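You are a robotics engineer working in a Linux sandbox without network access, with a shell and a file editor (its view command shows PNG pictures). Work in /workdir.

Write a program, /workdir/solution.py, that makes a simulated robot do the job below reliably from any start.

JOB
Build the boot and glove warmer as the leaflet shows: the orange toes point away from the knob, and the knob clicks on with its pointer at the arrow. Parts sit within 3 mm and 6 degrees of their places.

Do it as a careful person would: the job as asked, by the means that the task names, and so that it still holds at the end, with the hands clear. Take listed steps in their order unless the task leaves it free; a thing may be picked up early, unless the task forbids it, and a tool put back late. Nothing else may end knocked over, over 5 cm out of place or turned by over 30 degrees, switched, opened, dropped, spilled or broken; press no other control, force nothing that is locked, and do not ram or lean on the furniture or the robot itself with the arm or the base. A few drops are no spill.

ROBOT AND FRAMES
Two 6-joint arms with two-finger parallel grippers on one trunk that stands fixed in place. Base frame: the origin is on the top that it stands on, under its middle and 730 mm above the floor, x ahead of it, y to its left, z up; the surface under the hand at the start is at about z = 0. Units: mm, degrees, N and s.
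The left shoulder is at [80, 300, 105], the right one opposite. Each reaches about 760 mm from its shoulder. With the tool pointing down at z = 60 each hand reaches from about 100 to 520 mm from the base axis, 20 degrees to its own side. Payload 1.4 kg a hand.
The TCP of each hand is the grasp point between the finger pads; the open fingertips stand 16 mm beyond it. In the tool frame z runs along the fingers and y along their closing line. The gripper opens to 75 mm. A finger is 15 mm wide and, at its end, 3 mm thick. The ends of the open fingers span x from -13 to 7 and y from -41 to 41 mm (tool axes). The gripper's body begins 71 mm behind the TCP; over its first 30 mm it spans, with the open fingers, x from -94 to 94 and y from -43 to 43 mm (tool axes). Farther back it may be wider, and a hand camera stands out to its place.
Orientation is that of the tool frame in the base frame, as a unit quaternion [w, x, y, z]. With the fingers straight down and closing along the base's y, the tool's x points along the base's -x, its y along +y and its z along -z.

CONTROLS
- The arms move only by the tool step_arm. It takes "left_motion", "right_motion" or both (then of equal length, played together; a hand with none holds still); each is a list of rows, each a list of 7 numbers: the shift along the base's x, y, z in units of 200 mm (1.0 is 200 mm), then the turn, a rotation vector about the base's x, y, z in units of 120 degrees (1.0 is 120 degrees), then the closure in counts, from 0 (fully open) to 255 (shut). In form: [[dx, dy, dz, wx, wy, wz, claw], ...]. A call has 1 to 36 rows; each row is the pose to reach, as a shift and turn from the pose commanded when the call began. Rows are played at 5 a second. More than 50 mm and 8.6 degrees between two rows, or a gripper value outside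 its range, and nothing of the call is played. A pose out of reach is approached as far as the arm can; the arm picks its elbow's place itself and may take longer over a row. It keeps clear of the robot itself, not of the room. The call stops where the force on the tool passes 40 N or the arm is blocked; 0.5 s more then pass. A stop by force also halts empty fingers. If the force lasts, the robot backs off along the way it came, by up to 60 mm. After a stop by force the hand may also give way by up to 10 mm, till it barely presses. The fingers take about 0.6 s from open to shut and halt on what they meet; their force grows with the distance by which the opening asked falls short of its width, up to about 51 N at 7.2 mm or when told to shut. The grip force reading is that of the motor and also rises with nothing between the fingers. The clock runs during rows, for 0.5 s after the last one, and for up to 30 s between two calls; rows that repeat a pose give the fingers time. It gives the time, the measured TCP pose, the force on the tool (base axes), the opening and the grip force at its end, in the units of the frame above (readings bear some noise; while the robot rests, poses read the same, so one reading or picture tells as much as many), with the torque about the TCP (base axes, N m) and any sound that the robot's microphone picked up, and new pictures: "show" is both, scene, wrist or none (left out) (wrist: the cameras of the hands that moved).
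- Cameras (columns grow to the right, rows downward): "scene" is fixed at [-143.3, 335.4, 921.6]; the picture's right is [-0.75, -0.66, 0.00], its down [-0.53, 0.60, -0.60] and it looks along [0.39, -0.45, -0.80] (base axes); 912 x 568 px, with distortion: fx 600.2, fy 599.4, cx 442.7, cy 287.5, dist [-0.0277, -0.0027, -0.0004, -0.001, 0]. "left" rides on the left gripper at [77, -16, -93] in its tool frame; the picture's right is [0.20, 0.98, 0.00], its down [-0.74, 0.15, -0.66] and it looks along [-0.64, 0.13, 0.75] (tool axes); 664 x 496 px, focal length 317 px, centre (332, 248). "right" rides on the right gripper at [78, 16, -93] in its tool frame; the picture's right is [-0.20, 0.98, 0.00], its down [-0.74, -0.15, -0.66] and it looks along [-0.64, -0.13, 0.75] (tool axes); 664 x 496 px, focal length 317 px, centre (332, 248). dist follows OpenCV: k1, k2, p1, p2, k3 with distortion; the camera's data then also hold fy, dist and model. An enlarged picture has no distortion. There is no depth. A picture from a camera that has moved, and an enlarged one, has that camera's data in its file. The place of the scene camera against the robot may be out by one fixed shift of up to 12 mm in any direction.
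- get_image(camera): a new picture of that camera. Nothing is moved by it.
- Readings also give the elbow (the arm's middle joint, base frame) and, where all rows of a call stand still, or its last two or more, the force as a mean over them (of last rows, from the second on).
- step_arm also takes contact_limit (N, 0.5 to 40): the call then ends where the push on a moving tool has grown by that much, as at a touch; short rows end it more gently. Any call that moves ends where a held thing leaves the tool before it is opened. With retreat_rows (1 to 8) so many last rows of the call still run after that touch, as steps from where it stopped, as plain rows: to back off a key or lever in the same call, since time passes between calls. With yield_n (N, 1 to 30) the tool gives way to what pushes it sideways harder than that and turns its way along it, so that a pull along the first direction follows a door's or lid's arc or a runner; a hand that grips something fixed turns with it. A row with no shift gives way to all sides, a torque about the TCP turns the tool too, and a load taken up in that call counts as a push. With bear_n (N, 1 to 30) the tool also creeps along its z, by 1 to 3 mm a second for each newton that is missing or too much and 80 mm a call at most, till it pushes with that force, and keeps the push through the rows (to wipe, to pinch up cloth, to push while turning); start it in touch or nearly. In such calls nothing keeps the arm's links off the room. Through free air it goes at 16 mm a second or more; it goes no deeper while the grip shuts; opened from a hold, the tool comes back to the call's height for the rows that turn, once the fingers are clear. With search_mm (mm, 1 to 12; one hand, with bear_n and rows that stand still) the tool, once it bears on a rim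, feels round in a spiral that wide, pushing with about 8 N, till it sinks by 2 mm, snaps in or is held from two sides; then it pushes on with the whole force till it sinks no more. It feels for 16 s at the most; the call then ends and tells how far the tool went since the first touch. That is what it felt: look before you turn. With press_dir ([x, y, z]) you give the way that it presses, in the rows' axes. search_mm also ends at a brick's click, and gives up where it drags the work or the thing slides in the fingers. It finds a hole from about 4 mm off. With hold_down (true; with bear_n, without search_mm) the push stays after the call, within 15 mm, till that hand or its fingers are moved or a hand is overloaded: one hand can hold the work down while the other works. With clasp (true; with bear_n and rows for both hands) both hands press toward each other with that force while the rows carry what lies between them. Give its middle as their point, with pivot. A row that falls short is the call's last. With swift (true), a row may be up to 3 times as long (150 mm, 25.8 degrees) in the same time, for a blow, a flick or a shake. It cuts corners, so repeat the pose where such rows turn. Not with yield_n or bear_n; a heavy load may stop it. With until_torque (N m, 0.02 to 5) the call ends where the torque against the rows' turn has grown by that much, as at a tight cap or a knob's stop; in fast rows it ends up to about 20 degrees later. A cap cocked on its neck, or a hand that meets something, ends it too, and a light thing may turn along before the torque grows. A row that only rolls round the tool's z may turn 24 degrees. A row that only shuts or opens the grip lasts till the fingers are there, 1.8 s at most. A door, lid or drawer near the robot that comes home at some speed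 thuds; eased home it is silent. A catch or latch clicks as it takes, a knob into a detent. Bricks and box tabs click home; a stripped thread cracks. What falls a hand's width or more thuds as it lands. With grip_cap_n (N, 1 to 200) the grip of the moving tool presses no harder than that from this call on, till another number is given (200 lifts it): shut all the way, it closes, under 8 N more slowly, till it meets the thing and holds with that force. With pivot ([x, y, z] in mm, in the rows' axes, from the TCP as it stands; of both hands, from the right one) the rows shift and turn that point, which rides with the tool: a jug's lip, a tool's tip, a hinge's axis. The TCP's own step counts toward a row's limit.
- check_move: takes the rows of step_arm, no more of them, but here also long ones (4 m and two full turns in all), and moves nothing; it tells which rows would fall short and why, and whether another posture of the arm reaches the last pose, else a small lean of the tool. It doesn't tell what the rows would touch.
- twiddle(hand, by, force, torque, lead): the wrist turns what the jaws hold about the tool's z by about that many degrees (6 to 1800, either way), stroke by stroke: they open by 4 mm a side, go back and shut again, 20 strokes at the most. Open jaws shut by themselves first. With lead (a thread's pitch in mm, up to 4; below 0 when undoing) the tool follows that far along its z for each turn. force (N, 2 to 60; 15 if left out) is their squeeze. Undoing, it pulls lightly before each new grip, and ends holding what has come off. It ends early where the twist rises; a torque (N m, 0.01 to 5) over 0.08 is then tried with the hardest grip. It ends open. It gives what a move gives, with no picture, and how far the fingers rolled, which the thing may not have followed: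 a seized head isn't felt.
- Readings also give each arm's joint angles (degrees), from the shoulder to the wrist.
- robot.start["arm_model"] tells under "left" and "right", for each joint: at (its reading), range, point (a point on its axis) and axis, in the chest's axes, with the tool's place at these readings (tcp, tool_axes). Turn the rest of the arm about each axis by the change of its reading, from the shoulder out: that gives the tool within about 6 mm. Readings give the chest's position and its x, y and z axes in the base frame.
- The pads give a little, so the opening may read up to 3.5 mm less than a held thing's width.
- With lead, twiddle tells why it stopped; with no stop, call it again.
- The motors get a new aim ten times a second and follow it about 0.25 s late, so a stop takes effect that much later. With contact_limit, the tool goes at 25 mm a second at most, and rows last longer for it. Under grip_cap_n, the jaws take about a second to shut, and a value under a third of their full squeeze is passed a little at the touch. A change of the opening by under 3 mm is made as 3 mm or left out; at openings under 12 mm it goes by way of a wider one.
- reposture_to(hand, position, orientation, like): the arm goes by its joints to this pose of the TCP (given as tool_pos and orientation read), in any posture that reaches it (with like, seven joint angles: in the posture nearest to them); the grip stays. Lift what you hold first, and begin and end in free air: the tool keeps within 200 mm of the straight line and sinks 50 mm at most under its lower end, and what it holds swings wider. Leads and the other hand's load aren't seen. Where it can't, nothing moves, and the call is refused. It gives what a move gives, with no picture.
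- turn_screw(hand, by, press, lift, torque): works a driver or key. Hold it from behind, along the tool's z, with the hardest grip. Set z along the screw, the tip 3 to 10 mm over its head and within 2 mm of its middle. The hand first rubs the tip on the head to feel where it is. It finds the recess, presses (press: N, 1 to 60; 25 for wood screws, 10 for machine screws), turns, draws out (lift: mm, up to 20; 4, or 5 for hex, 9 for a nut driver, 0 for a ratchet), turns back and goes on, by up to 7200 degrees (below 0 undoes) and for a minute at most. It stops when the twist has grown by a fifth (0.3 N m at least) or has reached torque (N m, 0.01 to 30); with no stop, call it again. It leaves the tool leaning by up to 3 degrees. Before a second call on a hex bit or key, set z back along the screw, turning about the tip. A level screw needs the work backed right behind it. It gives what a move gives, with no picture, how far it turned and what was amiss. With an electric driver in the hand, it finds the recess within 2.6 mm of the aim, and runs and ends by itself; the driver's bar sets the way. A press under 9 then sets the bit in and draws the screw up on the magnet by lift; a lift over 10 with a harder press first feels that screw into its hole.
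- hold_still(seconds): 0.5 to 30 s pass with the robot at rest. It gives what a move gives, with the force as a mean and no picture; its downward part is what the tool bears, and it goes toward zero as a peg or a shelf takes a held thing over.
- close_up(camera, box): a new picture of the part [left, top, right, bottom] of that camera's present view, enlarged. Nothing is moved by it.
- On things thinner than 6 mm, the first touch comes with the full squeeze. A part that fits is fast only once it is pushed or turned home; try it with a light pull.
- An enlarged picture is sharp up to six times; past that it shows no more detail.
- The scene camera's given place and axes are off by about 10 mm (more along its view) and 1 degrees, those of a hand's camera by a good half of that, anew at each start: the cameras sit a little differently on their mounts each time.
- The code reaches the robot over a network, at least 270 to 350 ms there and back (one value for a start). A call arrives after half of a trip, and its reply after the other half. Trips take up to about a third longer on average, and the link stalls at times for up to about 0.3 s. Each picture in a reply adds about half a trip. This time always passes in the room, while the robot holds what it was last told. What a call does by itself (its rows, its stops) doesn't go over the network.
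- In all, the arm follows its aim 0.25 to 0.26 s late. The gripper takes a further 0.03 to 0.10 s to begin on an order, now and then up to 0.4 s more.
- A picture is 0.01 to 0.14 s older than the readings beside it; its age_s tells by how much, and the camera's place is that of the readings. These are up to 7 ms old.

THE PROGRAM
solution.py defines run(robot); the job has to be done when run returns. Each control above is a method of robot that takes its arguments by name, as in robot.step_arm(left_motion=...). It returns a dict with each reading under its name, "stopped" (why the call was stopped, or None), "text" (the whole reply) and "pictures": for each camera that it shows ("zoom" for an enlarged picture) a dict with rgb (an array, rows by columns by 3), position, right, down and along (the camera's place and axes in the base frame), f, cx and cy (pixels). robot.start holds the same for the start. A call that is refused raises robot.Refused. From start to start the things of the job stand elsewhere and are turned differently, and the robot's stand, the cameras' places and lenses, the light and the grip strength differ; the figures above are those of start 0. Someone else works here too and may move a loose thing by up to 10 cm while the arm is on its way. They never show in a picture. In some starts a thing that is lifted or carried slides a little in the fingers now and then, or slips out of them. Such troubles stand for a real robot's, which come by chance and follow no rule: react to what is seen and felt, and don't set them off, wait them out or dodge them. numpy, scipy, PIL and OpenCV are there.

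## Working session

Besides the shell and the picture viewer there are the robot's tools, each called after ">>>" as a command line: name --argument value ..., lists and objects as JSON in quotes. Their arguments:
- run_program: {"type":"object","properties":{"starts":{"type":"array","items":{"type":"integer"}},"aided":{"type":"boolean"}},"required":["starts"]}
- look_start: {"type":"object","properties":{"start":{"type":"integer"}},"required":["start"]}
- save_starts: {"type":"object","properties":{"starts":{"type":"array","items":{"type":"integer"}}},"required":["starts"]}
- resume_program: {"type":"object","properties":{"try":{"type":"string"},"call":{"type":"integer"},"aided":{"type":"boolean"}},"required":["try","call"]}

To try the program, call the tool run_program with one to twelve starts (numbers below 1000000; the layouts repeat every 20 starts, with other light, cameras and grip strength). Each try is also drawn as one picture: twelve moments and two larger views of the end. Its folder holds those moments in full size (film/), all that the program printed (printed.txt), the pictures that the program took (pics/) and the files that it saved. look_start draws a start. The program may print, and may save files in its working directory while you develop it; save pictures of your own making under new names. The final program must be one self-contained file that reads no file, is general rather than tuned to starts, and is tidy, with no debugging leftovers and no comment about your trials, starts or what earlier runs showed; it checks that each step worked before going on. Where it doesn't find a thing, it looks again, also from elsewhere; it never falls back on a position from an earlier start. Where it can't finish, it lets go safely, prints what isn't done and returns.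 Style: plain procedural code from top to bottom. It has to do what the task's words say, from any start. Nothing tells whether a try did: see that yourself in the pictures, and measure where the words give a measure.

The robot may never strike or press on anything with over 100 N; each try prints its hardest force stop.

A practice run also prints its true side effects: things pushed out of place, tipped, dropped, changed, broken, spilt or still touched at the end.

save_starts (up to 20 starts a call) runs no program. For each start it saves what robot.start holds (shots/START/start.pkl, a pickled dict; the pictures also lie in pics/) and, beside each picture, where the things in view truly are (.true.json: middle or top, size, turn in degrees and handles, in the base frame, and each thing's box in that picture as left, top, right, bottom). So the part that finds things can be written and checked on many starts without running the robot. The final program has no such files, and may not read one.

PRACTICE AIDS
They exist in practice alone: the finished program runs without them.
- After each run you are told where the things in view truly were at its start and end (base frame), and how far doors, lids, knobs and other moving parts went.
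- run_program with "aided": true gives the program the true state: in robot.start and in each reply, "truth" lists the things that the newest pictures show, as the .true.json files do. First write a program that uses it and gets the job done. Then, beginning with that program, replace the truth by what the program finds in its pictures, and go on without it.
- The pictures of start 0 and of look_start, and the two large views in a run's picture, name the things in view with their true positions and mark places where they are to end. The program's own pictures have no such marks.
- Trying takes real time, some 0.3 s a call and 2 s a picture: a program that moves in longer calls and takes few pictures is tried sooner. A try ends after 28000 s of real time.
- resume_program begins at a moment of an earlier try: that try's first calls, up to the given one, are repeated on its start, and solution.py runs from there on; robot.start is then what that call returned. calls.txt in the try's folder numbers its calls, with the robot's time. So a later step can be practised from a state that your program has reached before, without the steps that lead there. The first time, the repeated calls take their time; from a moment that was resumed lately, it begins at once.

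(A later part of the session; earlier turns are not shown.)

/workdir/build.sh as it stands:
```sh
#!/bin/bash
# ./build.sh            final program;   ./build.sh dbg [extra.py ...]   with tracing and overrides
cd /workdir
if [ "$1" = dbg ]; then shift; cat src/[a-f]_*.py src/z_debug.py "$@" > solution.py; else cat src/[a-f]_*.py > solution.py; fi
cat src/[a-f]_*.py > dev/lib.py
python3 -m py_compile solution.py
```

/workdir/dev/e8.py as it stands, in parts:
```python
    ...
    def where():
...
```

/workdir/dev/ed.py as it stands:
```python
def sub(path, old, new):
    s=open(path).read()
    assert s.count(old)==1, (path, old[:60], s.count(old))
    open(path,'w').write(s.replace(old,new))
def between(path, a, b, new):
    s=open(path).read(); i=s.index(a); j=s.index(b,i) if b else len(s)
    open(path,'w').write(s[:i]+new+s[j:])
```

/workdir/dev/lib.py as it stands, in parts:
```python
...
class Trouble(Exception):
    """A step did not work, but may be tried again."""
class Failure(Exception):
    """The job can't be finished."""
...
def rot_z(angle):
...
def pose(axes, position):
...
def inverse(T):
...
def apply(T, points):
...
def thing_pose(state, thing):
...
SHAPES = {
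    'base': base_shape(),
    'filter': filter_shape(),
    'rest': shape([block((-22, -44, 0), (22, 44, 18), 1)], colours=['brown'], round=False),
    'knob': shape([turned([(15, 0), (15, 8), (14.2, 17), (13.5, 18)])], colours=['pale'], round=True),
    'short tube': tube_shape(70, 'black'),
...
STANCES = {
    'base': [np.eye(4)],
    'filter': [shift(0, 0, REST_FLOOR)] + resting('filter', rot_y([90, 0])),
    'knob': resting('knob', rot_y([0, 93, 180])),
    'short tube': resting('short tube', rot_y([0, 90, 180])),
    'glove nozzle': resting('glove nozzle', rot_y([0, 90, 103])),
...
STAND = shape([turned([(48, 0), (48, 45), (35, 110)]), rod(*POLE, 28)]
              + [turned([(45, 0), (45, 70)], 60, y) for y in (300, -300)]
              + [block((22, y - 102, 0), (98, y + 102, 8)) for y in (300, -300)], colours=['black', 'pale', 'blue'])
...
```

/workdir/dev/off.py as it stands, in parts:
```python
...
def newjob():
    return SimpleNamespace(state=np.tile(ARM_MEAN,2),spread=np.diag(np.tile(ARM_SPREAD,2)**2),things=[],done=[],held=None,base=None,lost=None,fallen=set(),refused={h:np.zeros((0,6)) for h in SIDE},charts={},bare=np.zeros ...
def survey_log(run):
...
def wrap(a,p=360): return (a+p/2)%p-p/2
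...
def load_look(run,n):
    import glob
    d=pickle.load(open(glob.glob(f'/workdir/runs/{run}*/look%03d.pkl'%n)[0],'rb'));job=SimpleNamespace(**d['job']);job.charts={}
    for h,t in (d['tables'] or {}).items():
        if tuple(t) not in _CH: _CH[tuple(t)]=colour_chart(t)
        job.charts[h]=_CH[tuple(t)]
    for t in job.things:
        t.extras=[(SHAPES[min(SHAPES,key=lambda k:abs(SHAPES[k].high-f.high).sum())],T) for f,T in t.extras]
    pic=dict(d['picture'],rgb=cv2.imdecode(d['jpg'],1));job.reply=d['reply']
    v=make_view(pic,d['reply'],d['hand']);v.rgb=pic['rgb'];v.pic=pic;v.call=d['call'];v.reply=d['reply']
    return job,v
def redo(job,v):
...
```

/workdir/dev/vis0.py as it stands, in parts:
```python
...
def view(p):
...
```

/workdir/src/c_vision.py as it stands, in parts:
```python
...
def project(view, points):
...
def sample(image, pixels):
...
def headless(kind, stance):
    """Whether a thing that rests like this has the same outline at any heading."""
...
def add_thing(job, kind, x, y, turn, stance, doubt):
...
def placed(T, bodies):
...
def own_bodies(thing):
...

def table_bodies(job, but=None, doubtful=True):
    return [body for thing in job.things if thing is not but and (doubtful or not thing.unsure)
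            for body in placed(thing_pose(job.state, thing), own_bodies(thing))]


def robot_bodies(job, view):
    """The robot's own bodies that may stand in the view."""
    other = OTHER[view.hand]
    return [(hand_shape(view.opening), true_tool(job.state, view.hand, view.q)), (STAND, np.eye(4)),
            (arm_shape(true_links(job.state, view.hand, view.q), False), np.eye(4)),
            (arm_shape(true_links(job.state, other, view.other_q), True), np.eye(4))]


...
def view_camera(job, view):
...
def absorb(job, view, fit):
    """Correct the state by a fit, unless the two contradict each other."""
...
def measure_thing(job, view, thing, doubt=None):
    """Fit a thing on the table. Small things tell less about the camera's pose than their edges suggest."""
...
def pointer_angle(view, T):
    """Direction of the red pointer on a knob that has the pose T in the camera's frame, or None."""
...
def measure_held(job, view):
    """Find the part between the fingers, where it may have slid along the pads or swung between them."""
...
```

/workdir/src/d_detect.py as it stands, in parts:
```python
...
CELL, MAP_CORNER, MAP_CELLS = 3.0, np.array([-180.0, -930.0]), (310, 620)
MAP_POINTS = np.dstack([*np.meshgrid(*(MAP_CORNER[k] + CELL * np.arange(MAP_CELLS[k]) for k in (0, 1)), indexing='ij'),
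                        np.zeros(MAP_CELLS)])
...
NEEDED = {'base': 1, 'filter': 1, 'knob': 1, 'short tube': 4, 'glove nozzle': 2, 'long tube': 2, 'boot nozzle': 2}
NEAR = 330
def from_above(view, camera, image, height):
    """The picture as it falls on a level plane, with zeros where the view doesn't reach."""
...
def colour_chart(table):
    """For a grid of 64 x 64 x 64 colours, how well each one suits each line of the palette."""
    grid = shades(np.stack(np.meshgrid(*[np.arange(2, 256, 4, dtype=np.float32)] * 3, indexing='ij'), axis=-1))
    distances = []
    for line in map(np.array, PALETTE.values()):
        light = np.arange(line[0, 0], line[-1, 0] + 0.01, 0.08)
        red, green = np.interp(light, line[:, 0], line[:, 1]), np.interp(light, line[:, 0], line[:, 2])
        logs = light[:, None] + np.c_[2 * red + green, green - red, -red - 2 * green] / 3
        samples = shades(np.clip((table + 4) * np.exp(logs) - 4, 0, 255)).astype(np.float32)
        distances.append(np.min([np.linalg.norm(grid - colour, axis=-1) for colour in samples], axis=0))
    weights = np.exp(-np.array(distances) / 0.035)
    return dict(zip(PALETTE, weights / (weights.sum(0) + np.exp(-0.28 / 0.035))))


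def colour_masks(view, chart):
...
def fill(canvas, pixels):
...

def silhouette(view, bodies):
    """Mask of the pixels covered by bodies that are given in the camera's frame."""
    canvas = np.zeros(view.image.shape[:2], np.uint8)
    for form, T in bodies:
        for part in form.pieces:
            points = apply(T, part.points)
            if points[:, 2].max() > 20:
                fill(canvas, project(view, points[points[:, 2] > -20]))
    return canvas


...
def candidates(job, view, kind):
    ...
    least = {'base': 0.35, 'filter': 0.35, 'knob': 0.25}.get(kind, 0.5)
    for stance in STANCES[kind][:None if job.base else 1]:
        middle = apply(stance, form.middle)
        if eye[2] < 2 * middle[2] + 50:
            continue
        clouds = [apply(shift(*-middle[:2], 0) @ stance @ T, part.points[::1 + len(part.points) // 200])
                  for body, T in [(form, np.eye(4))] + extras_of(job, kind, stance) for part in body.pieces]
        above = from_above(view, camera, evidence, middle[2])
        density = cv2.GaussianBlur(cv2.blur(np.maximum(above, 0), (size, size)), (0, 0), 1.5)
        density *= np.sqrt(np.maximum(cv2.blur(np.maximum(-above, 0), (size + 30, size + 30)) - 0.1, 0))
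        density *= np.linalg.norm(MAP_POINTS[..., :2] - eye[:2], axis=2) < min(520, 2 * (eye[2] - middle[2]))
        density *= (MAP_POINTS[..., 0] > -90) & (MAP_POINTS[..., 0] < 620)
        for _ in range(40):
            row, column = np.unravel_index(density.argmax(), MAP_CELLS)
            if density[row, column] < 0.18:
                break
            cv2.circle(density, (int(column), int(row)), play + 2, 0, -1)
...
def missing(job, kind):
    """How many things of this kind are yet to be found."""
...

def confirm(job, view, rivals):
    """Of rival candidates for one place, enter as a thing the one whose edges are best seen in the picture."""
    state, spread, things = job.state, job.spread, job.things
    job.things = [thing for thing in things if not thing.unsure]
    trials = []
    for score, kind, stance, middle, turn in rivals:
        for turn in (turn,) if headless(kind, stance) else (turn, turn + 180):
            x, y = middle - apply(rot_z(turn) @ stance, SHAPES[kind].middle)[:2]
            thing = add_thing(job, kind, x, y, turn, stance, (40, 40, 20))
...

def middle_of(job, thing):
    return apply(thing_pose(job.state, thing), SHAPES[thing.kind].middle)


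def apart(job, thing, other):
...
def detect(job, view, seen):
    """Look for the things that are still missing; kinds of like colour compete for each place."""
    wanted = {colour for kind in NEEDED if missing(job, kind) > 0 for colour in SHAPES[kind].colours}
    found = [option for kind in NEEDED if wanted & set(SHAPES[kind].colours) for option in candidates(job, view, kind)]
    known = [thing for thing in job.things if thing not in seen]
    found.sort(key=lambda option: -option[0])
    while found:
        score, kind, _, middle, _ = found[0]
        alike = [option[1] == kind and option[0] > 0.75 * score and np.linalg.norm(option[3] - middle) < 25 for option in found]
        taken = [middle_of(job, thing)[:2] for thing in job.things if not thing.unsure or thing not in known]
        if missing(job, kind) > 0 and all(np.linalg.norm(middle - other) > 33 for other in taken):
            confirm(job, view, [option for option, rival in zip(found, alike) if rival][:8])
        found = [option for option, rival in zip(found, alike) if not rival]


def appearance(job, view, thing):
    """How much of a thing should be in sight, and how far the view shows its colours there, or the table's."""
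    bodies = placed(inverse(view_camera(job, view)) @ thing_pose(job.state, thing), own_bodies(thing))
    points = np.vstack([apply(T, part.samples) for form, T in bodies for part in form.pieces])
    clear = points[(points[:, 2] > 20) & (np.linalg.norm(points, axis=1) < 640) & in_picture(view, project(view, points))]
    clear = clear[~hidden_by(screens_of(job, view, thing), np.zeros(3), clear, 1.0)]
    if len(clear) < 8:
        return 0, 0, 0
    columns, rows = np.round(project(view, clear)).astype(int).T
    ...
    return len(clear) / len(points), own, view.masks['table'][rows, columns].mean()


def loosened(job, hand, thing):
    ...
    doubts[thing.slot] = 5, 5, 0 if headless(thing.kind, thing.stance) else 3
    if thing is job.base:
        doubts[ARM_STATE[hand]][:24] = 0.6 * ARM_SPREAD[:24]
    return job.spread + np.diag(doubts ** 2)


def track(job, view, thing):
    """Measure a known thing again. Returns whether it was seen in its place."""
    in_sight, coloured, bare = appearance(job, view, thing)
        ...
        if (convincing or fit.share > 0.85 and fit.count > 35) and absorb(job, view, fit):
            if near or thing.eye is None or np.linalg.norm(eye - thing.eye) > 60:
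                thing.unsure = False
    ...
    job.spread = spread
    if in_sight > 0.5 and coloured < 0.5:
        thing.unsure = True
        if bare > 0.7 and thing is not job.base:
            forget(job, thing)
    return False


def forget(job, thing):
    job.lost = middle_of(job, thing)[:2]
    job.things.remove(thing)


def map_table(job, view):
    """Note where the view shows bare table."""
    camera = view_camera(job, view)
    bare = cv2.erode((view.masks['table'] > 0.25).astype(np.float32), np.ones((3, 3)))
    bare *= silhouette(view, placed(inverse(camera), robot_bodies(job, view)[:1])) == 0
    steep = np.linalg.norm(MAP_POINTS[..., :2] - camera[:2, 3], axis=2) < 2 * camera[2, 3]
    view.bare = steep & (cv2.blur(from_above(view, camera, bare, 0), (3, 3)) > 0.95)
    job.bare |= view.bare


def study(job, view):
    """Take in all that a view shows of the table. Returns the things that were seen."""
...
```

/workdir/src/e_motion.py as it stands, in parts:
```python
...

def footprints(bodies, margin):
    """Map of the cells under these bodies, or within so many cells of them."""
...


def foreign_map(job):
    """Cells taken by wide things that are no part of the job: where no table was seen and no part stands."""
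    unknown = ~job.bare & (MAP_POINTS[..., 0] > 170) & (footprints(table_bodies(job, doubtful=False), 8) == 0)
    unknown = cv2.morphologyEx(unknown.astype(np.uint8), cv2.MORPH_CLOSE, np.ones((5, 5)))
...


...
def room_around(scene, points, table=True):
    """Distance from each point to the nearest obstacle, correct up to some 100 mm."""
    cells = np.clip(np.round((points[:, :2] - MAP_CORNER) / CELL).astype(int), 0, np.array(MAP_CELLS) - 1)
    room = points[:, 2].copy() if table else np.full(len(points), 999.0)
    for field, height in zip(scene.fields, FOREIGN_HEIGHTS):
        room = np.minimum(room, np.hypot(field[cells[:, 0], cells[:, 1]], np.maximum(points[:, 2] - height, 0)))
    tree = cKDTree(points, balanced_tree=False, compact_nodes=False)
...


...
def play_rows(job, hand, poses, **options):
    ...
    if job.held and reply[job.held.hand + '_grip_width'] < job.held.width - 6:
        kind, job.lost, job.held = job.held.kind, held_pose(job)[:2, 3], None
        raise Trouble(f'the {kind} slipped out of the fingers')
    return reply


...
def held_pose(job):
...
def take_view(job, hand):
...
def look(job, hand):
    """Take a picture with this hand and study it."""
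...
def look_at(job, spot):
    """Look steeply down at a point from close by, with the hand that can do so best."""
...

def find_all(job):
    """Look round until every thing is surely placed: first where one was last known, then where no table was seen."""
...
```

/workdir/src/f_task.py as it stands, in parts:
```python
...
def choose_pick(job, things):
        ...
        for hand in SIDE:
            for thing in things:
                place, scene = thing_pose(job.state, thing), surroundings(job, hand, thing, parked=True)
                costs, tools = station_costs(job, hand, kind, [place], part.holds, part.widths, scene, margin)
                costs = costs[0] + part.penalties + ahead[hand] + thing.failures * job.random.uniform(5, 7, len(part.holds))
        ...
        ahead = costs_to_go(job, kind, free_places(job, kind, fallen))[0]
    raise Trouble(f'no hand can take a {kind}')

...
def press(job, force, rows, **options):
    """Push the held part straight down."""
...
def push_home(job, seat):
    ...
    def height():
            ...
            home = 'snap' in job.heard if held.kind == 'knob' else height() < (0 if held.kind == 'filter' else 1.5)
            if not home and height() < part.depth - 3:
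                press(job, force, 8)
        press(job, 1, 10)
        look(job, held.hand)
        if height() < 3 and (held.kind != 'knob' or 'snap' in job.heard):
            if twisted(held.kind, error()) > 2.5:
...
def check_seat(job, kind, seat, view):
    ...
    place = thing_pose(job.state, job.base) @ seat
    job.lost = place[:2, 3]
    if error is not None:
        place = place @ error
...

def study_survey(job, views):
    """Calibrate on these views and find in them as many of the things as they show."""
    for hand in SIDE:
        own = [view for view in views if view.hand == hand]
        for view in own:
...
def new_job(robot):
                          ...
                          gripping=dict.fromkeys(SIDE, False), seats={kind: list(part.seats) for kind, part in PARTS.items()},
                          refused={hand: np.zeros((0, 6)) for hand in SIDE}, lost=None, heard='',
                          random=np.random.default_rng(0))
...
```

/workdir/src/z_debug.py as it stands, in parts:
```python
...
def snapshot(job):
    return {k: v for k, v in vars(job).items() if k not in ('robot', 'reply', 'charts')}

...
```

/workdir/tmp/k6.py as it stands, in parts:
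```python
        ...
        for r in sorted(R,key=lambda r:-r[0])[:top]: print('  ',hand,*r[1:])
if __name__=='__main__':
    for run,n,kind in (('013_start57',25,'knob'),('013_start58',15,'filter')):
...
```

View /workdir/tmp/b.png

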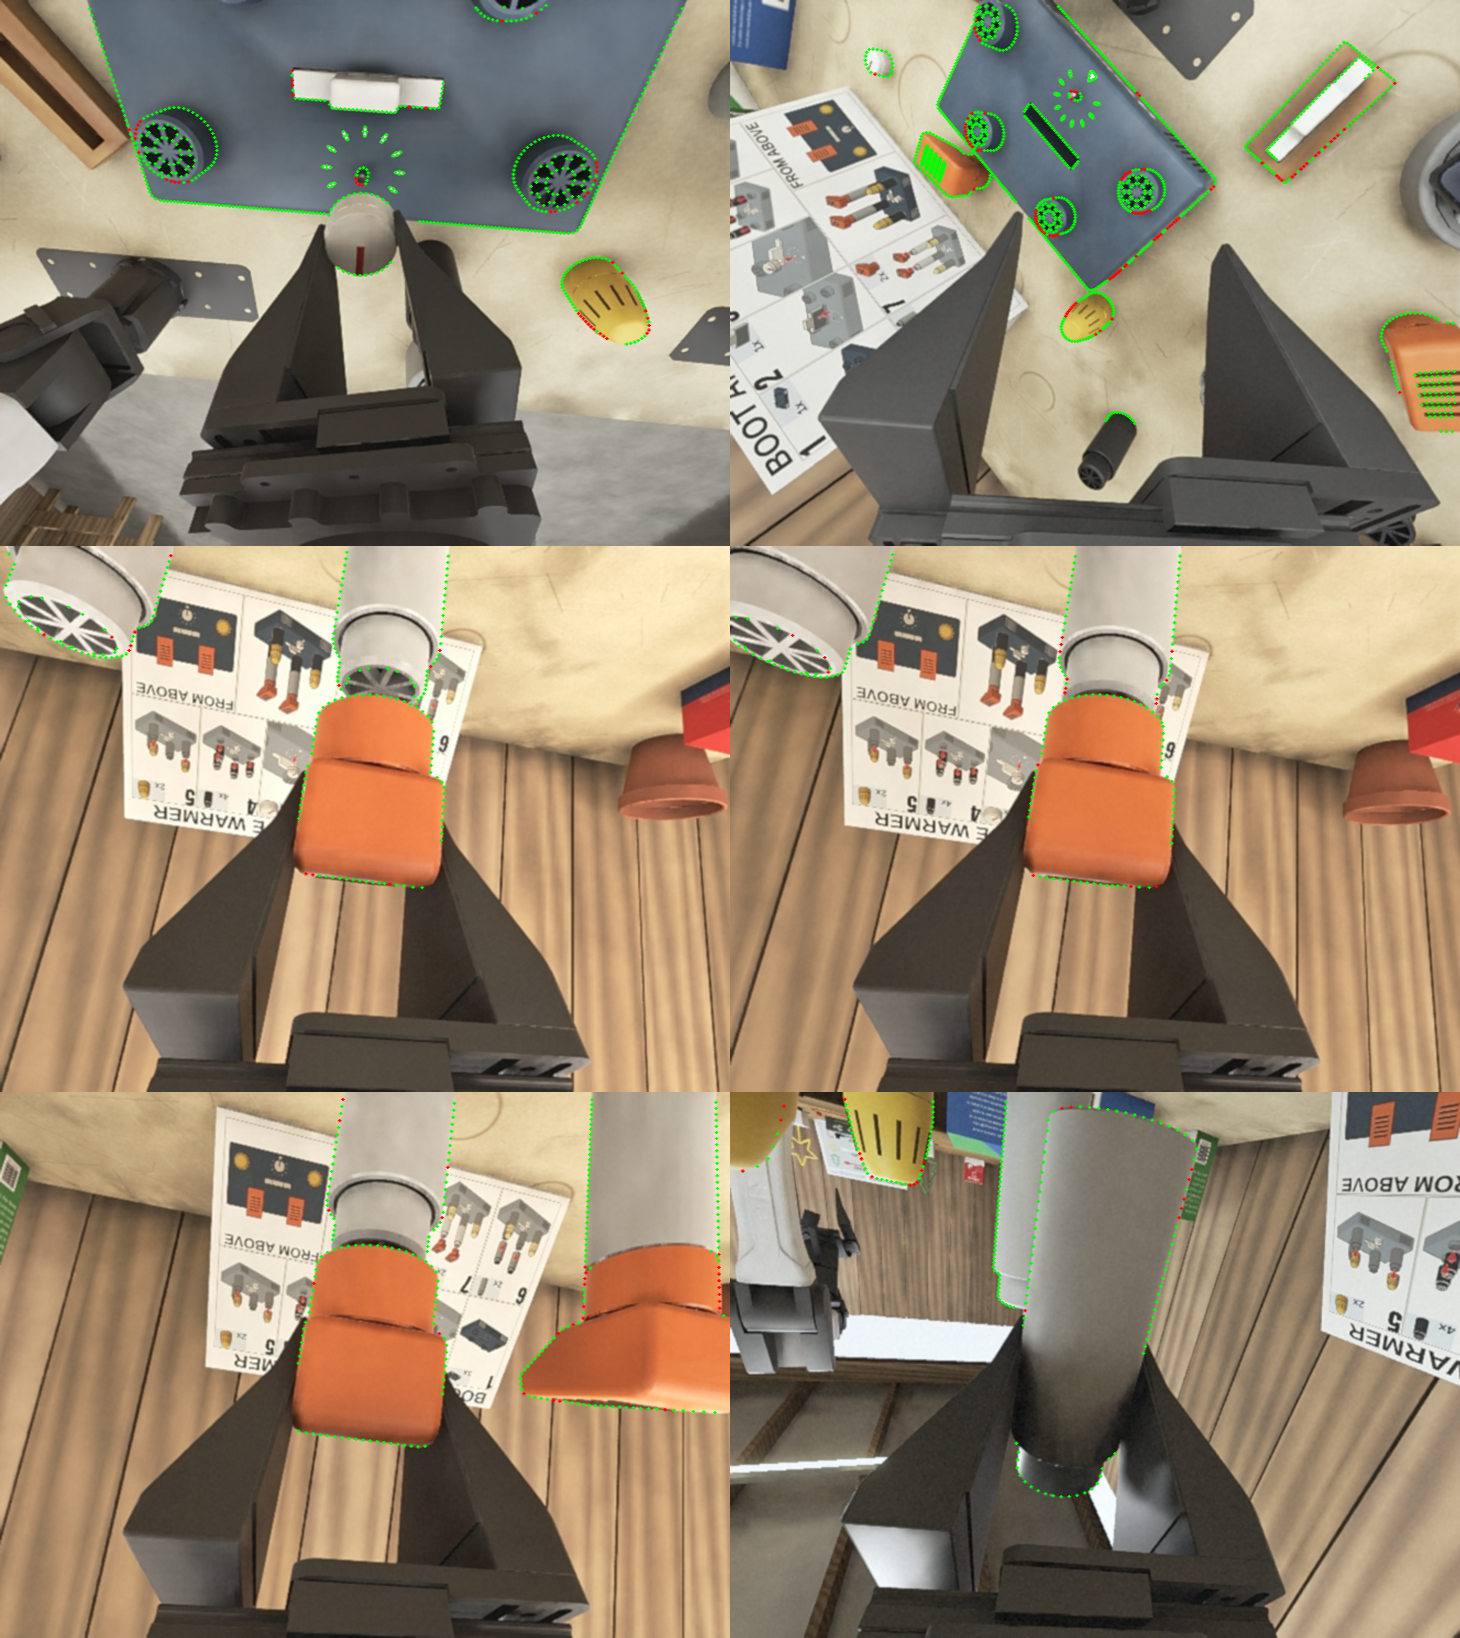

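```bash
cd /workdir && python3 - <<'EOF'
import sys;sys.path.insert(0,'dev')
from ed import *
D='src/d_detect.py'
sub(D,'''    weights = np.exp(-np.array(distances) / 0.035)
''','''    distances[0] += np.maximum(np.arange(2, 256, 4) - 230, 0) / 200
    weights = np.exp(-np.array(distances) / 0.035)
''')
sub(D,'how well each one suits each line of the palette."""','how well each one suits each line of the palette. White is not table."""')
sub(D,'''        density = cv2.GaussianBlur(cv2.blur(np.maximum(above''','''        if stance is STANCES['knob'][0]:
            pointers = cv2.dilate(from_above(view, camera, view.masks['red'], 18), disc(4))
            above = np.where(pointers > 0.5, 1, above)
        density = cv2.GaussianBlur(cv2.blur(np.maximum(above''')
sub(D,'''def silhouette(''','''def disc(radius):
    return cv2.getStructuringElement(cv2.MORPH_ELLIPSE, (2 * radius + 1,) * 2)


def cells_of(points):
    """Index into a map for these points."""
    return tuple(np.clip(np.round((points[..., :2] - MAP_CORNER) / CELL).astype(int), 0, np.array(MAP_CELLS) - 1).T)


def footprints(bodies, margin):
    """Map of the cells under these bodies, or within so many cells of them."""
    covered = np.zeros(MAP_CELLS, np.uint8)
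    for form, T in bodies:
        for part in form.pieces:
            fill(covered, (apply(T, part.points)[:, 1::-1] - MAP_CORNER[::-1]) / CELL)
    return cv2.dilate(covered, disc(margin)) > 0


def silhouette(''')
E='src/e_motion.py'
between(E,'def footprints','def foreign_map','')
sub(E,"(footprints(table_bodies(job, doubtful=False), 8) == 0)","~footprints(table_bodies(job, doubtful=False), 8)")
sub(E,'''    cells = np.clip(np.round((points[:, :2] - MAP_CORNER) / CELL).astype(int), 0, np.array(MAP_CELLS) - 1)
''','''    cells = cells_of(points)
''')
sub(E,"field[cells[:, 0], cells[:, 1]]","field[cells]")
between(D,'def confirm(','def middle_of','''def plausible(kind, stance, view, fit):
    """Whether enough of a candidate's edges are there and, on a knob's top, the pointer only if it stands upright."""
    if fit.share < 0.65 or fit.count <= {'base': 150, 'knob': 16}.get(kind, 25):
        return False
    if kind == 'knob' and headless(kind, stance):
        return (pointer_angle(view, fit.pose @ inverse(stance)) is None) == (stance[2, 2] < 0)
    return True


def confirm(job, view, rivals):
    """Of rival candidates for one place, enter as a thing the one whose edges are best seen in the picture."""
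    state, spread, things = job.state, job.spread, job.things
    job.things = [thing for thing in things if not thing.unsure]
    trials = []
    for score, kind, stance, middle, turn in rivals:
        upright = stance[2, 2] > 0.9
        for turn in (turn,) if headless(kind, stance) else (turn, turn + 180):
            x, y = middle - apply(rot_z(turn) @ stance, SHAPES[kind].middle)[:2]
            thing = add_thing(job, kind, x, y, turn, stance, (40, 40, 20))
            fit = measure_thing(job, view, thing, (8, 8, 8, 2, 2, 6) if upright else (8, 8, 8, 5, 5, 5))
            if plausible(kind, stance, view, fit) and absorb(job, view, fit):
                in_sight, coloured, _ = appearance(job, view, thing)
                thing.eye = view_camera(job, view)[:3, 3]
                thing.unsure = np.linalg.norm(fit.pose[:3, 3]) > NEAR or in_sight < 0.6 or fit.share < 0.8
                if coloured > 0.4:
                    trials.append((fit.share + 0.3 * score + 0.05 * upright, thing, job.state, job.spread))
            job.state, job.spread = state, spread
    job.things = things
    if not trials:
        return
    _, thing, job.state, job.spread = max(trials, key=lambda trial: trial[0])
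    for old in things:
        if old.kind == thing.kind and old.unsure and (old is job.base or apart(job, old, thing) < 45):
            old.slot, old.stance, old.eye, old.unsure = thing.slot, thing.stance, thing.eye, thing.unsure
            old.extras = old.extras if old is job.base else thing.extras
            return
    job.things.append(thing)


''')
between(D,'''        taken = [middle_of''','''            confirm(job, view, [option''','''        taken = [body for thing in job.things if not thing.unsure or thing not in known for body in thing_bodies(job, thing)]
        if missing(job, kind) > 0 and not footprints(taken, 2)[cells_of(middle)]:
''')
C='src/c_vision.py'
between(C,'def table_bodies','def robot_bodies','''def thing_bodies(job, thing):
    return placed(thing_pose(job.state, thing), own_bodies(thing))


def table_bodies(job, but=None, doubtful=True):
    return [body for thing in job.things if thing is not but and (doubtful or not thing.unsure)
            for body in thing_bodies(job, thing)]


''')
sub(D,"placed(inverse(view_camera(job, view)) @ thing_pose(job.state, thing), own_bodies(thing))","placed(inverse(view_camera(job, view)), thing_bodies(job, thing))")
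sub(D,'''    if in_sight > 0.5 and coloured < 0.5:
        thing.unsure = True
        if bare > 0.7 and thing is not job.base:
            forget(job, thing)
''','''    if thing is job.base:
        thing.unsure |= in_sight > 0.3
    elif in_sight > 0.5 and coloured < 0.5:
        thing.unsure = True
        if bare > 0.7:
            forget(job, thing)
''')
EOF
grep -n "view.q = view.q" src/*.py
```

```text
src/c_vision.py:286:    view.q = view.q + state[size:]
```

```bash
cd /workdir && python3 - <<'EOF'
import sys;sys.path.insert(0,'dev')
from ed import *
D='src/d_detect.py';E='src/e_motion.py';F='src/f_task.py'
sub(D,"state, spread, things = job.state, job.spread, job.things","before, things = (job.state, job.spread, view.q), job.things")
sub(D,"thing, job.state, job.spread))\n            job.state, job.spread = state, spread","thing, job.state, job.spread, view.q))\n            job.state, job.spread, view.q = before")
sub(D,"_, thing, job.state, job.spread = max(","_, thing, job.state, job.spread, view.q = max(")
between(D,'def forget','def study','''def forget(job, thing):
    job.hints.append(middle_of(job, thing))
    job.things.remove(thing)


def map_table(job, view):
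    """Note where the view shows bare table, and what else it shows from near."""
    camera = view_camera(job, view)
    unhidden = 1 - silhouette(view, placed(inverse(camera), robot_bodies(job, view)[:1]))
    bare = cv2.erode((view.masks['table'] > 0.25).astype(np.float32), np.ones((3, 3))) * unhidden
    slope = np.linalg.norm(MAP_POINTS[..., :2] - camera[:2, 3], axis=2) / camera[2, 3]
    job.bare |= (slope < 2) & (cv2.blur(from_above(view, camera, bare, 0), (3, 3)) > 0.95)
    view.covered = cv2.erode(from_above(view, camera, unhidden, 15) * (slope < 1), disc(6))


''')
between(E,'def find_all','','''def likeliest_spot(job):
    """Where to search next: near where a thing was last known, else where no table was seen amid bare table."""
    x, y = MAP_POINTS[..., 0], MAP_POINTS[..., 1]
    promise = 0.2 + 60 * ~job.bare * cv2.blur(job.bare.astype(float), (41, 41)) ** 2
    for hint in job.hints:
        promise += 100 * np.exp(-np.hypot(x - hint[0], y - hint[1]) / 60) + 4 * (np.hypot(x - hint[0], y - hint[1]) < 300)
    promise *= (x > -80) & (x < 560) & (abs(y) < 820) & ~footprints(table_bodies(job) + [(STAND, np.eye(4))], 6)
    best = cv2.GaussianBlur(promise * np.where(foreign_map(job), 0.02, 1) * 0.05 ** job.searched, (0, 0), 6).argmax()
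    job.searched += np.hypot(x - x.flat[best], y - y.flat[best]) < 40
    return np.array([x.flat[best], y.flat[best], 25])


def find_all(job):
    """Look round until every thing is surely placed."""
    for _ in range(40):
        if not any(missing(job, kind) > 0 for kind in NEEDED):
            job.hints, job.searched[:] = [], 0
            job.base = next(thing for thing in job.things if thing.kind == 'base')
            return
        doubtful = next((thing for thing in job.things if thing.unsure and thing.eye is not None), None)
        if doubtful is None:
            view = look_at(job, likeliest_spot(job))
            job.searched += view.covered if view else 0
            continue
        look_at(job, middle_of(job, doubtful))
        if doubtful.unsure and doubtful is job.base:
            job.hints.append(middle_of(job, doubtful))
            doubtful.eye = None
        elif doubtful.unsure and doubtful in job.things:
            forget(job, doubtful)
    raise Failure('not found: ' + ', '.join(kind for kind in NEEDED if missing(job, kind) > 0))
''')
sub(E,'''        kind, job.lost, job.held = job.held.kind, held_pose(job)[:2, 3], None
''','''        job.hints.append(held_pose(job)[:3, 3])
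        kind, job.held = job.held.kind, None
''')
sub(F,"    job.lost = place[:2, 3]\n","    job.hints.append(place[:3, 3])\n")
sub(F,"lost=None, heard=''","hints=[], searched=np.zeros(MAP_CELLS), heard=''")
sub(F,'''    study_survey(job, views)
    find_all(job)
    job.base = next(thing for thing in job.things if thing.kind == 'base')
''','''    study_survey(job, views)
''')
sub(F,'''    raise Trouble(f'no hand can take a {kind}')''','''    for thing in things:
        forget(job, thing)
    raise Trouble(f'no hand can take a {kind}')''')
sub(F,'''        press(job, 1, 10)
        look(job, held.hand)
        if height() < 3 and''','''        press(job, 1, 10)
        measure_held(job, take_view(job, held.hand))
        if -5 < height() < 3 and''')
sub(F,"if not home and height() < part.depth - 3:","if not home and -5 < height() < part.depth - 3:")
sub('dev/off.py',"lost=None,fallen=set(),","hints=[],searched=np.zeros(MAP_CELLS),")
sub('dev/off.py',"job.charts={}\n","job.charts={};job.hints=getattr(job,'hints',[]);job.searched=getattr(job,'searched',np.zeros(MAP_CELLS))\n")
sub('src/z_debug.py',"if k not in ('robot', 'reply', 'charts')}","if k not in ('robot', 'reply', 'charts', 'searched')}")
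EOF
grep -n "doubtful in job.things\|thing in job.things:\| in seen\|not in known\|things.remove" src/*.py | head -20; ./build.sh dbg
cat > tmp/k11.py <<'EOF'
# false finds and misses of detect() on saved looks
import sys;sys.path.insert(0,'dev')
from off import *
import glob,os,random,collections
from multiprocessing import Pool
cv2.setNumThreads(1)
N0=dict(NEEDED)
def crop(v,job,t,text):
    c=apply(inverse(view_camera(job,v)),middle_of(job,t));u=project(v,c);k=min(3,80/(70*v.f/max(c[2],30)))*1.4
    im=v.image[...,::-1].clip(0,255).astype('u1').copy()
    for f,T in placed(inverse(view_camera(job,v)),thing_bodies(job,t)):
        for p in f.pieces: cv2.polylines(im,[cv2.convexHull(project(v,apply(T,p.points)).astype('i4'))],True,(0,255,0))
    im=cv2.warpAffine(im,np.array([[k,0,120-k*u[0]],[0,k,120-k*u[1]]]),(240,240));cv2.putText(im,text,(2,12),0,.42,(0,0,255));return im
def one(a):
    run,n=a;out=[];job,v=load_look(run,n)
    if job.base is None: return out
    for t in job.things: t.stance=next((s for s in STANCES.get(t.kind,[]) if np.allclose(s,t.stance)),t.stance)
    redo(job,v);seen=[t for t in v.seen if t.kind!='base'];v.masks=colour_masks(v,job.charts[v.hand])
    info=[(t,appearance(job,v,t)[0],np.linalg.norm(middle_of(job,t)-view_camera(job,v)[:3,3])) for t in seen]
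    gone=[t for t,s,d in info if s>.8 and d<450];keep=[t for t in job.things if not any(t is g for g in gone)];job.things=list(keep)
    for k in NEEDED: NEEDED[k]=N0[k]+(k!='base')
    t0=time.time();lib.detect(job,v,[]);NEEDED.update(N0)
    new=[t for t in job.things if not any(t is o for o in keep)]
    for t in new:
        m=[g for g in gone if g.kind==t.kind and apart(job,g,t)<12 and np.allclose(g.stance,t.stance) and (headless(t.kind,t.stance) or abs(wrap(job.state[g.slot][2]-job.state[t.slot][2],180 if t.kind=='filter' else 360))<8)]
        if m: gone=[g for g in gone if g is not m[0]];out.append(('hit',t.kind,None))
        else: out.append(('false'+'?'*int(t.unsure),t.kind,crop(v,job,t,'%s:%d F%s %s'%(run[-2:],n,'?'*int(t.unsure),t.kind))))
    for g in gone: out.append(('miss',g.kind,crop(v,job,g,'%s:%d M %s'%(run[-2:],n,g.kind))))
    return out
if __name__=='__main__':
    A=[(f.split('/')[1],int(f[-7:-4])) for f in sorted(glob.glob('runs/01[13]*/look*.pkl')) if int(f[-7:-4])>15 and 'start54' not in f and 'start57' not in f]
    random.seed(int(sys.argv[2]));A=random.sample(A,int(sys.argv[1]))
    with Pool(2) as p: O=sum(p.map(one,A,2),[])
    C=collections.Counter((o[1],o[0]) for o in O)
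    for k in NEEDED: print(k,{w:C[k,w] for w in ('hit','miss','false','false?')})
    ims=[o[2] for o in sorted(O,key=lambda o:o[0]) if o[2] is not None][:36];ims+=[0*ims[0]]*(-len(ims)%6)
    cv2.imwrite('tmp/b.png',np.vstack([np.hstack(ims[i:i+6]) for i in range(0,len(ims),6)]))
EOF
time OMP_NUM_THREADS=1 timeout 570 python3 tmp/k11.py 60 0
```

```text
src/d_detect.py:230:    known = [thing for thing in job.things if thing not in seen]
src/d_detect.py:235:        taken = [body for thing in job.things if not thing.unsure or thing not in known for body in thing_bodies(job, thing)]
src/d_detect.py:292:    job.things.remove(thing)
src/d_detect.py:315:            job.things.remove(thing)
src/e_motion.py:306:        elif doubtful.unsure and doubtful in job.things:
src/f_task.py:174:        if thing not in seen or max(gap(planned, thing_pose(job.state, thing))) > 12:
src/f_task.py:175:            thing.unsure |= thing not in seen
src/f_task.py:190:    elif thing in job.things:
src/f_task.py:191:        job.things.remove(thing)
src/f_task.py:326:    for thing in job.things:
base {'hit': 0, 'miss': 0, 'false': 0, 'false?': 0}
filter {'hit': 2, 'miss': 0, 'false': 0, 'false?': 6}
knob {'hit': 1, 'miss': 1, 'false': 0, 'false?': 5}
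short tube {'hit': 13, 'miss': 2, 'false': 0, 'false?': 1}
glove nozzle {'hit': 7, 'miss': 1, 'false': 0, 'false?': 0}
long tube {'hit': 8, 'miss': 6, 'false': 0, 'false?': 4}
boot nozzle {'hit': 10, 'miss': 4, 'false': 0, 'false?': 1}
real	1m46.408s
user	3m18.595s
sys	0m0.823s
```

View /workdir/tmp/b.png

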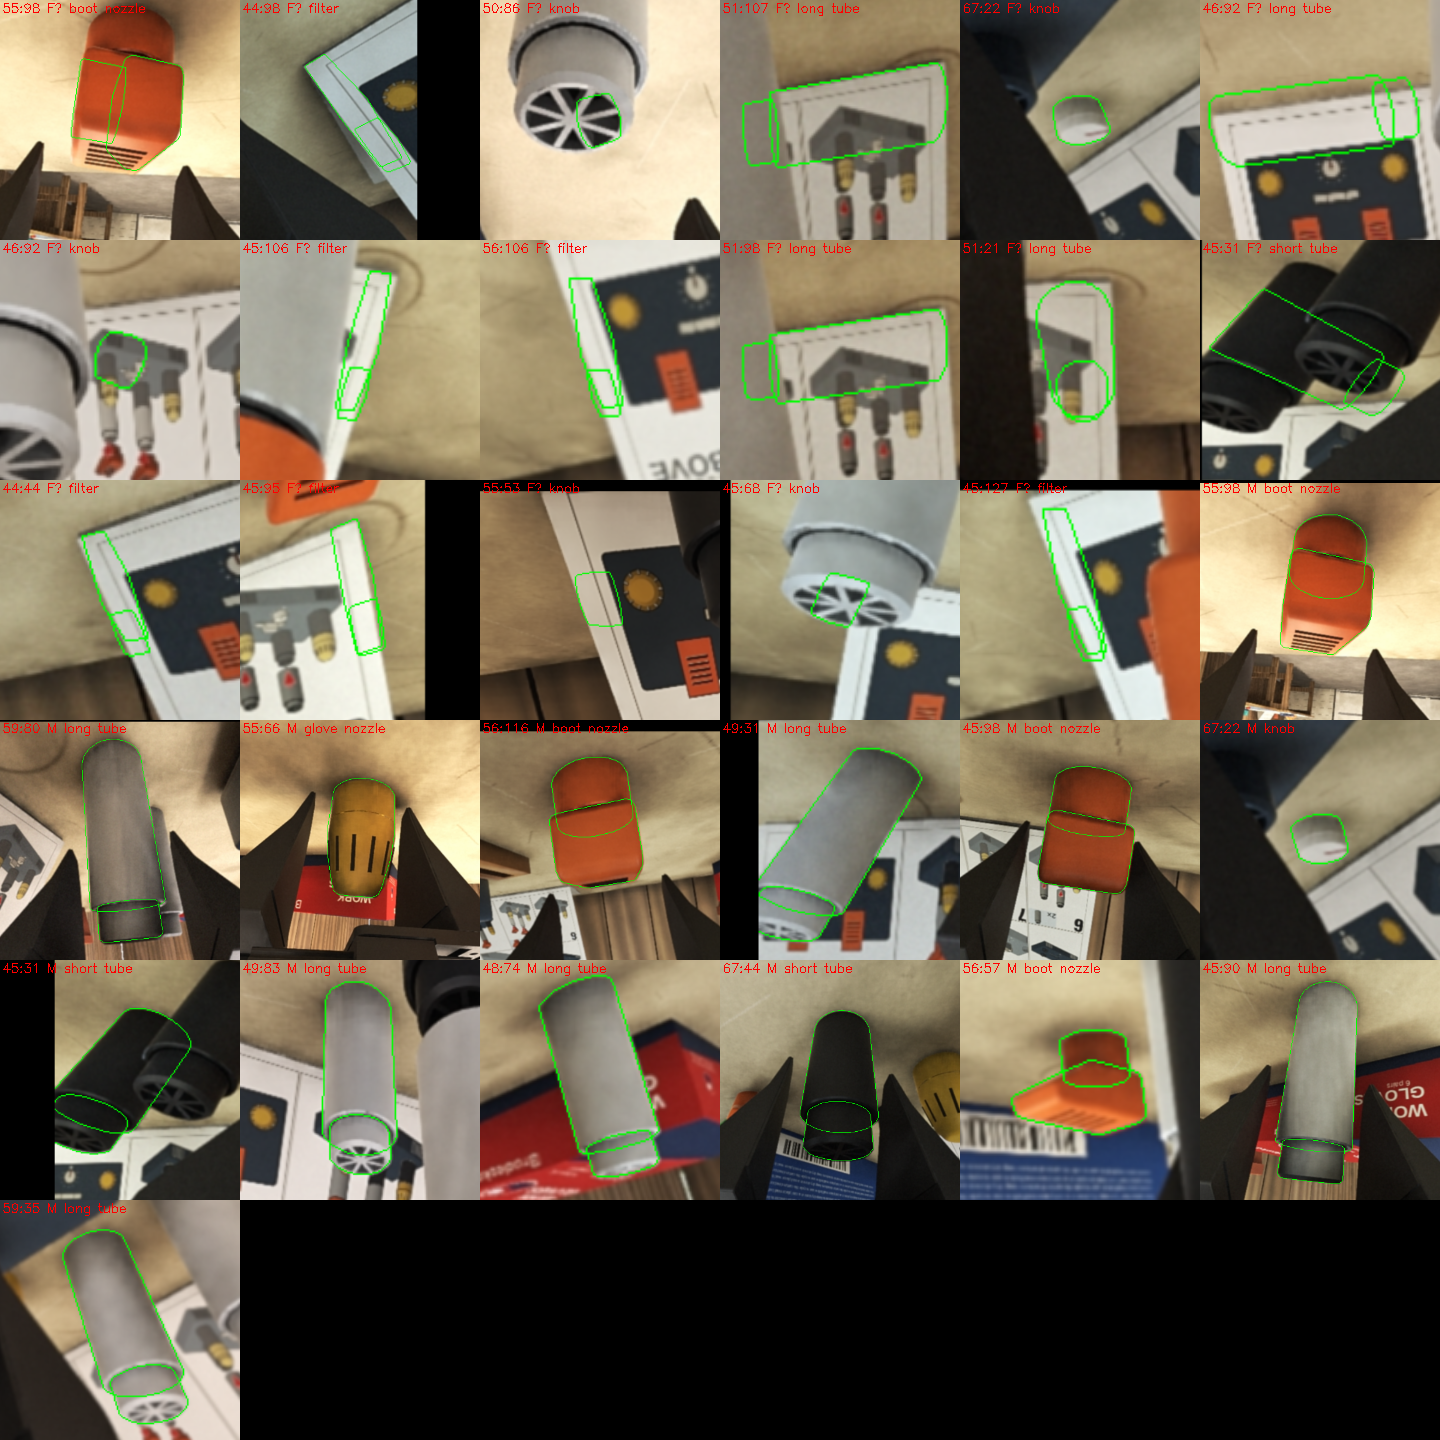

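```bash
cd /workdir && python3 - <<'EOF'
import sys;sys.path.insert(0,'dev')
from ed import *
sub('src/d_detect.py',"if near or thing.eye is None or np.linalg.norm(eye - thing.eye) > 60:","if fit.share > 0.75 and (near or thing.eye is None or np.linalg.norm(eye - thing.eye) > 60):")
EOF
./build.sh dbg
(OMP_NUM_THREADS=1 nohup python3 tmp/k4.py 013 011 > tmp/k4b.txt 2>&1 &); cat tmp/p2.py; sleep 500; cat tmp/k4b.txt
```

```text
import sys;sys.path.insert(0,'tmp')
from p1 import *
import os
def play(job,kinds=PARTS):
    out=''
    for kind0 in kinds:
        try:
          for _ in range(8):
            kind=kind0
            if not job.seats[kind] or not any(t.kind==kind for t in job.things): break
            t0=time.time()
            th,hand,hold,w,m=choose_pick(job,next_things(job,kind0));kind=th.kind
            fallen=th.stance[2,2]<.9
            if th.extras: th.kind,th.stance,th.extras='rest',np.eye(4),[]
            else: job.things.remove(th)
            job.held=SimpleNamespace(kind=kind,hand=hand,pose=inverse(hold),width=w,failures=0,fallen=fallen)
            seat,goal=choose_goal(job,kind0);job.held=None
            out+=' %s%s%.0f'%(kind[0],hand[0].upper(),lean(hold@TOOL_DOWN)*np.sign(1e-6-hold[2,0]))+'!'*(m<3)+'x'*int(kind[0]=='b' and hold[0,3]>10)+('w%d'%w if w not in (12,30,42) else '')+('(%.0fs)'%(time.time()-t0) if time.time()-t0>4 else '')
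            if seat is None:
                out+='>' if goal[2,2]>.9 else '_>'
                stance = np.eye(4) if goal[2, 2] > 0.9 else STANCES[kind][1]
                turn = heading(goal) if goal[2, 2] > 0.9 else heading(goal @ rot_y(-90)) + 180 * (stance[0, 2] < 0)
                x, y, _ = goal[:3, 3] - apply(rot_z(turn), stance[:3, 3])
                t=add_thing(job,kind,x,y,turn,stance,(1,1,1));t.unsure=False;job.things.append(t)
                if np.linalg.norm(apply(thing_pose(job.state,t),SHAPES[kind].middle)-apply(goal,SHAPES[kind].middle))>1: out+='BADPOSE'
            else:
                job.base.extras.append((SHAPES[kind],job.seats[kind].pop(seat)))
        except Trouble as e: out+=' !!%s %s!!'%(e,[job.state[t.slot] for t in job.things if t.kind==kind]);job.held=None
    return out
def full_job(s):
    tr=layout(s)
    for r in RUNS:
        if int(r.split('start')[1])%20==s: tr=pickle.load(open(f'runs/{r}/log.pkl','rb'))[-1][2]['truth']
    job=truth_job(tr);job.seats={k:list(p.seats) for k,p in PARTS.items()}
    return job
if __name__=='__main__':
  for s in map(int,sys.argv[1:]):
    job=full_job(s);t0=time.time()
    if job.base is None: print(s,'no base');continue
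    out=play(job)
    print(s,job.state[job.base.slot],out,'%.0fs'%(time.time()-t0),flush=True)
013_start54 err 6.3 chi 11.0  unsure 0
013_start55 err 23.2 chi 9.0  unsure 1
013_start56 err 19.3 chi 16.0  unsure 1
013_start57 err 4.8 chi 11.0  unsure 0
013_start58 err 0.0 chi 0.0 FALSE[filter [ 431.9 -321.9    1.8]] FALSE[filter [443.5 836.3 362.2]] unsure 1
013_start59 err 10.4 chi 17.0  unsure 1
013_start67 err 3.7 chi 45.0  unsure 2
013_start68 err 0.0 chi 0.0  unsure 2
011_start44 err 6.8 chi 15.0  unsure 4
011_start45 err 5.7 chi 5.0  unsure 2
011_start46 err 8.5 chi 9.0  unsure 0
011_start47 err 0.0 chi 0.0  unsure 1
011_start48 err 14.6 chi 13.0  unsure 2
011_start49 err 11.7 chi 13.0  unsure 3
011_start50 err 5.7 chi 6.0  unsure 1
011_start51 err 2.1 chi 7.0  unsure 1
011_start52 err 2.4 chi 4.0 MISS[long tube [ 433. -281.]] unsure 1
011_start53 err 0.0 chi 0.0  unsure 0
err [ 2.3  8.5 23.2] chi [ 4.8 11.3 44.8]
```

```bash
cd /workdir; pgrep -fa "python3 tmp" | head; cat tmp/p5.py; sed -n 1,40p tmp/p1.py
```

```text
import sys;sys.path.insert(0,'tmp')
from p2 import *
rng=np.random.default_rng(0);kind=sys.argv[1];tot=np.zeros(3,int)
for s in range(20):
    job=full_job(s)
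    if job.base is None: continue
    allthings=list(job.things);part=PARTS[kind];order=list(PARTS)
    for th in [t for t in allthings if t.kind==kind]:
        x0=job.state[th.slot].copy();n=0
        for _ in range(200):
            a=rng.uniform(0,6.283);r=rng.uniform(45,100);job.state[th.slot]=x0+(r*np.cos(a),r*np.sin(a),rng.uniform(-20,20))
            job.things=allthings
            own=footprints(placed(thing_pose(job.state,th),own_bodies(th)),0)
            if (own&footprints(table_bodies(job,th)+[(STAND,np.eye(4))],3)).any() or (own&~job.bare).any() or job.state[th.slot][0]<-40: continue
            job.things=[t for t in allthings if t.kind not in order[:order.index(kind)]]
            lev=2
            for i,m in enumerate((3,0)):
                if min(station_costs(job,h,kind,[thing_pose(job.state,th)],part.holds,part.widths,later_scene(job,h,kind,th),m)[0].min() for h in SIDE)<np.inf: lev=i;break
            tot[lev]+=1;n+=1
            if lev==2: print(s,job.state[th.slot],'base',job.state[job.base.slot][:2])
            if n>=int(sys.argv[2]): break
        job.state[th.slot]=x0
print(kind,tot)
import sys;sys.path.insert(0,'dev')
from off import *
import json,glob
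def layout(s):
    T={}
    for x in sorted(glob.glob(f'shots/{s}/pics/*.true.json')):
        for t in json.load(open(x))['things']: T[(t['name'],tuple(t['centre']))]=t
    return list(T.values())
def truth_job(tr):
    job=newjob();job.bare[:]=True;job.random=np.random.default_rng(0);job.q={h:PARKED for h in SIDE}
    for t in tr:
        p=true_part(t)
        if p is None:
            if t['name']=='leaflet' or 1:
                T=shift(*t['centre'][:2],0)@rot_z(t['yaw']);L=apply(inverse(T),MAP_POINTS.reshape(-1,3)).reshape(MAP_CELLS+(3,))
                job.bare&=~((abs(L[...,0])<t['size'][0]/2+10)&(abs(L[...,1])<t['size'][1]/2+10))
            continue
        if p.kind=='rest': continue
        th=add_thing(job,p.kind,*p.pose[:2,3],heading(p.pose),STANCES[p.kind][0],(1,1,1));th.unsure=False;job.things.append(th)
        if p.kind=='base': job.base=th
    return job
if __name__=='__main__':
  for s in range(20):
    tr=layout(s);print(s,len(tr),sorted(set(t['name'] for t in tr if true_part(t) is None)),{k:v-sum(1 for t in tr if true_part(t) and true_part(t).kind==k) for k,v in NEEDED.items() if v!=sum(1 for t in tr if true_part(t) and true_part(t).kind==k)})
```

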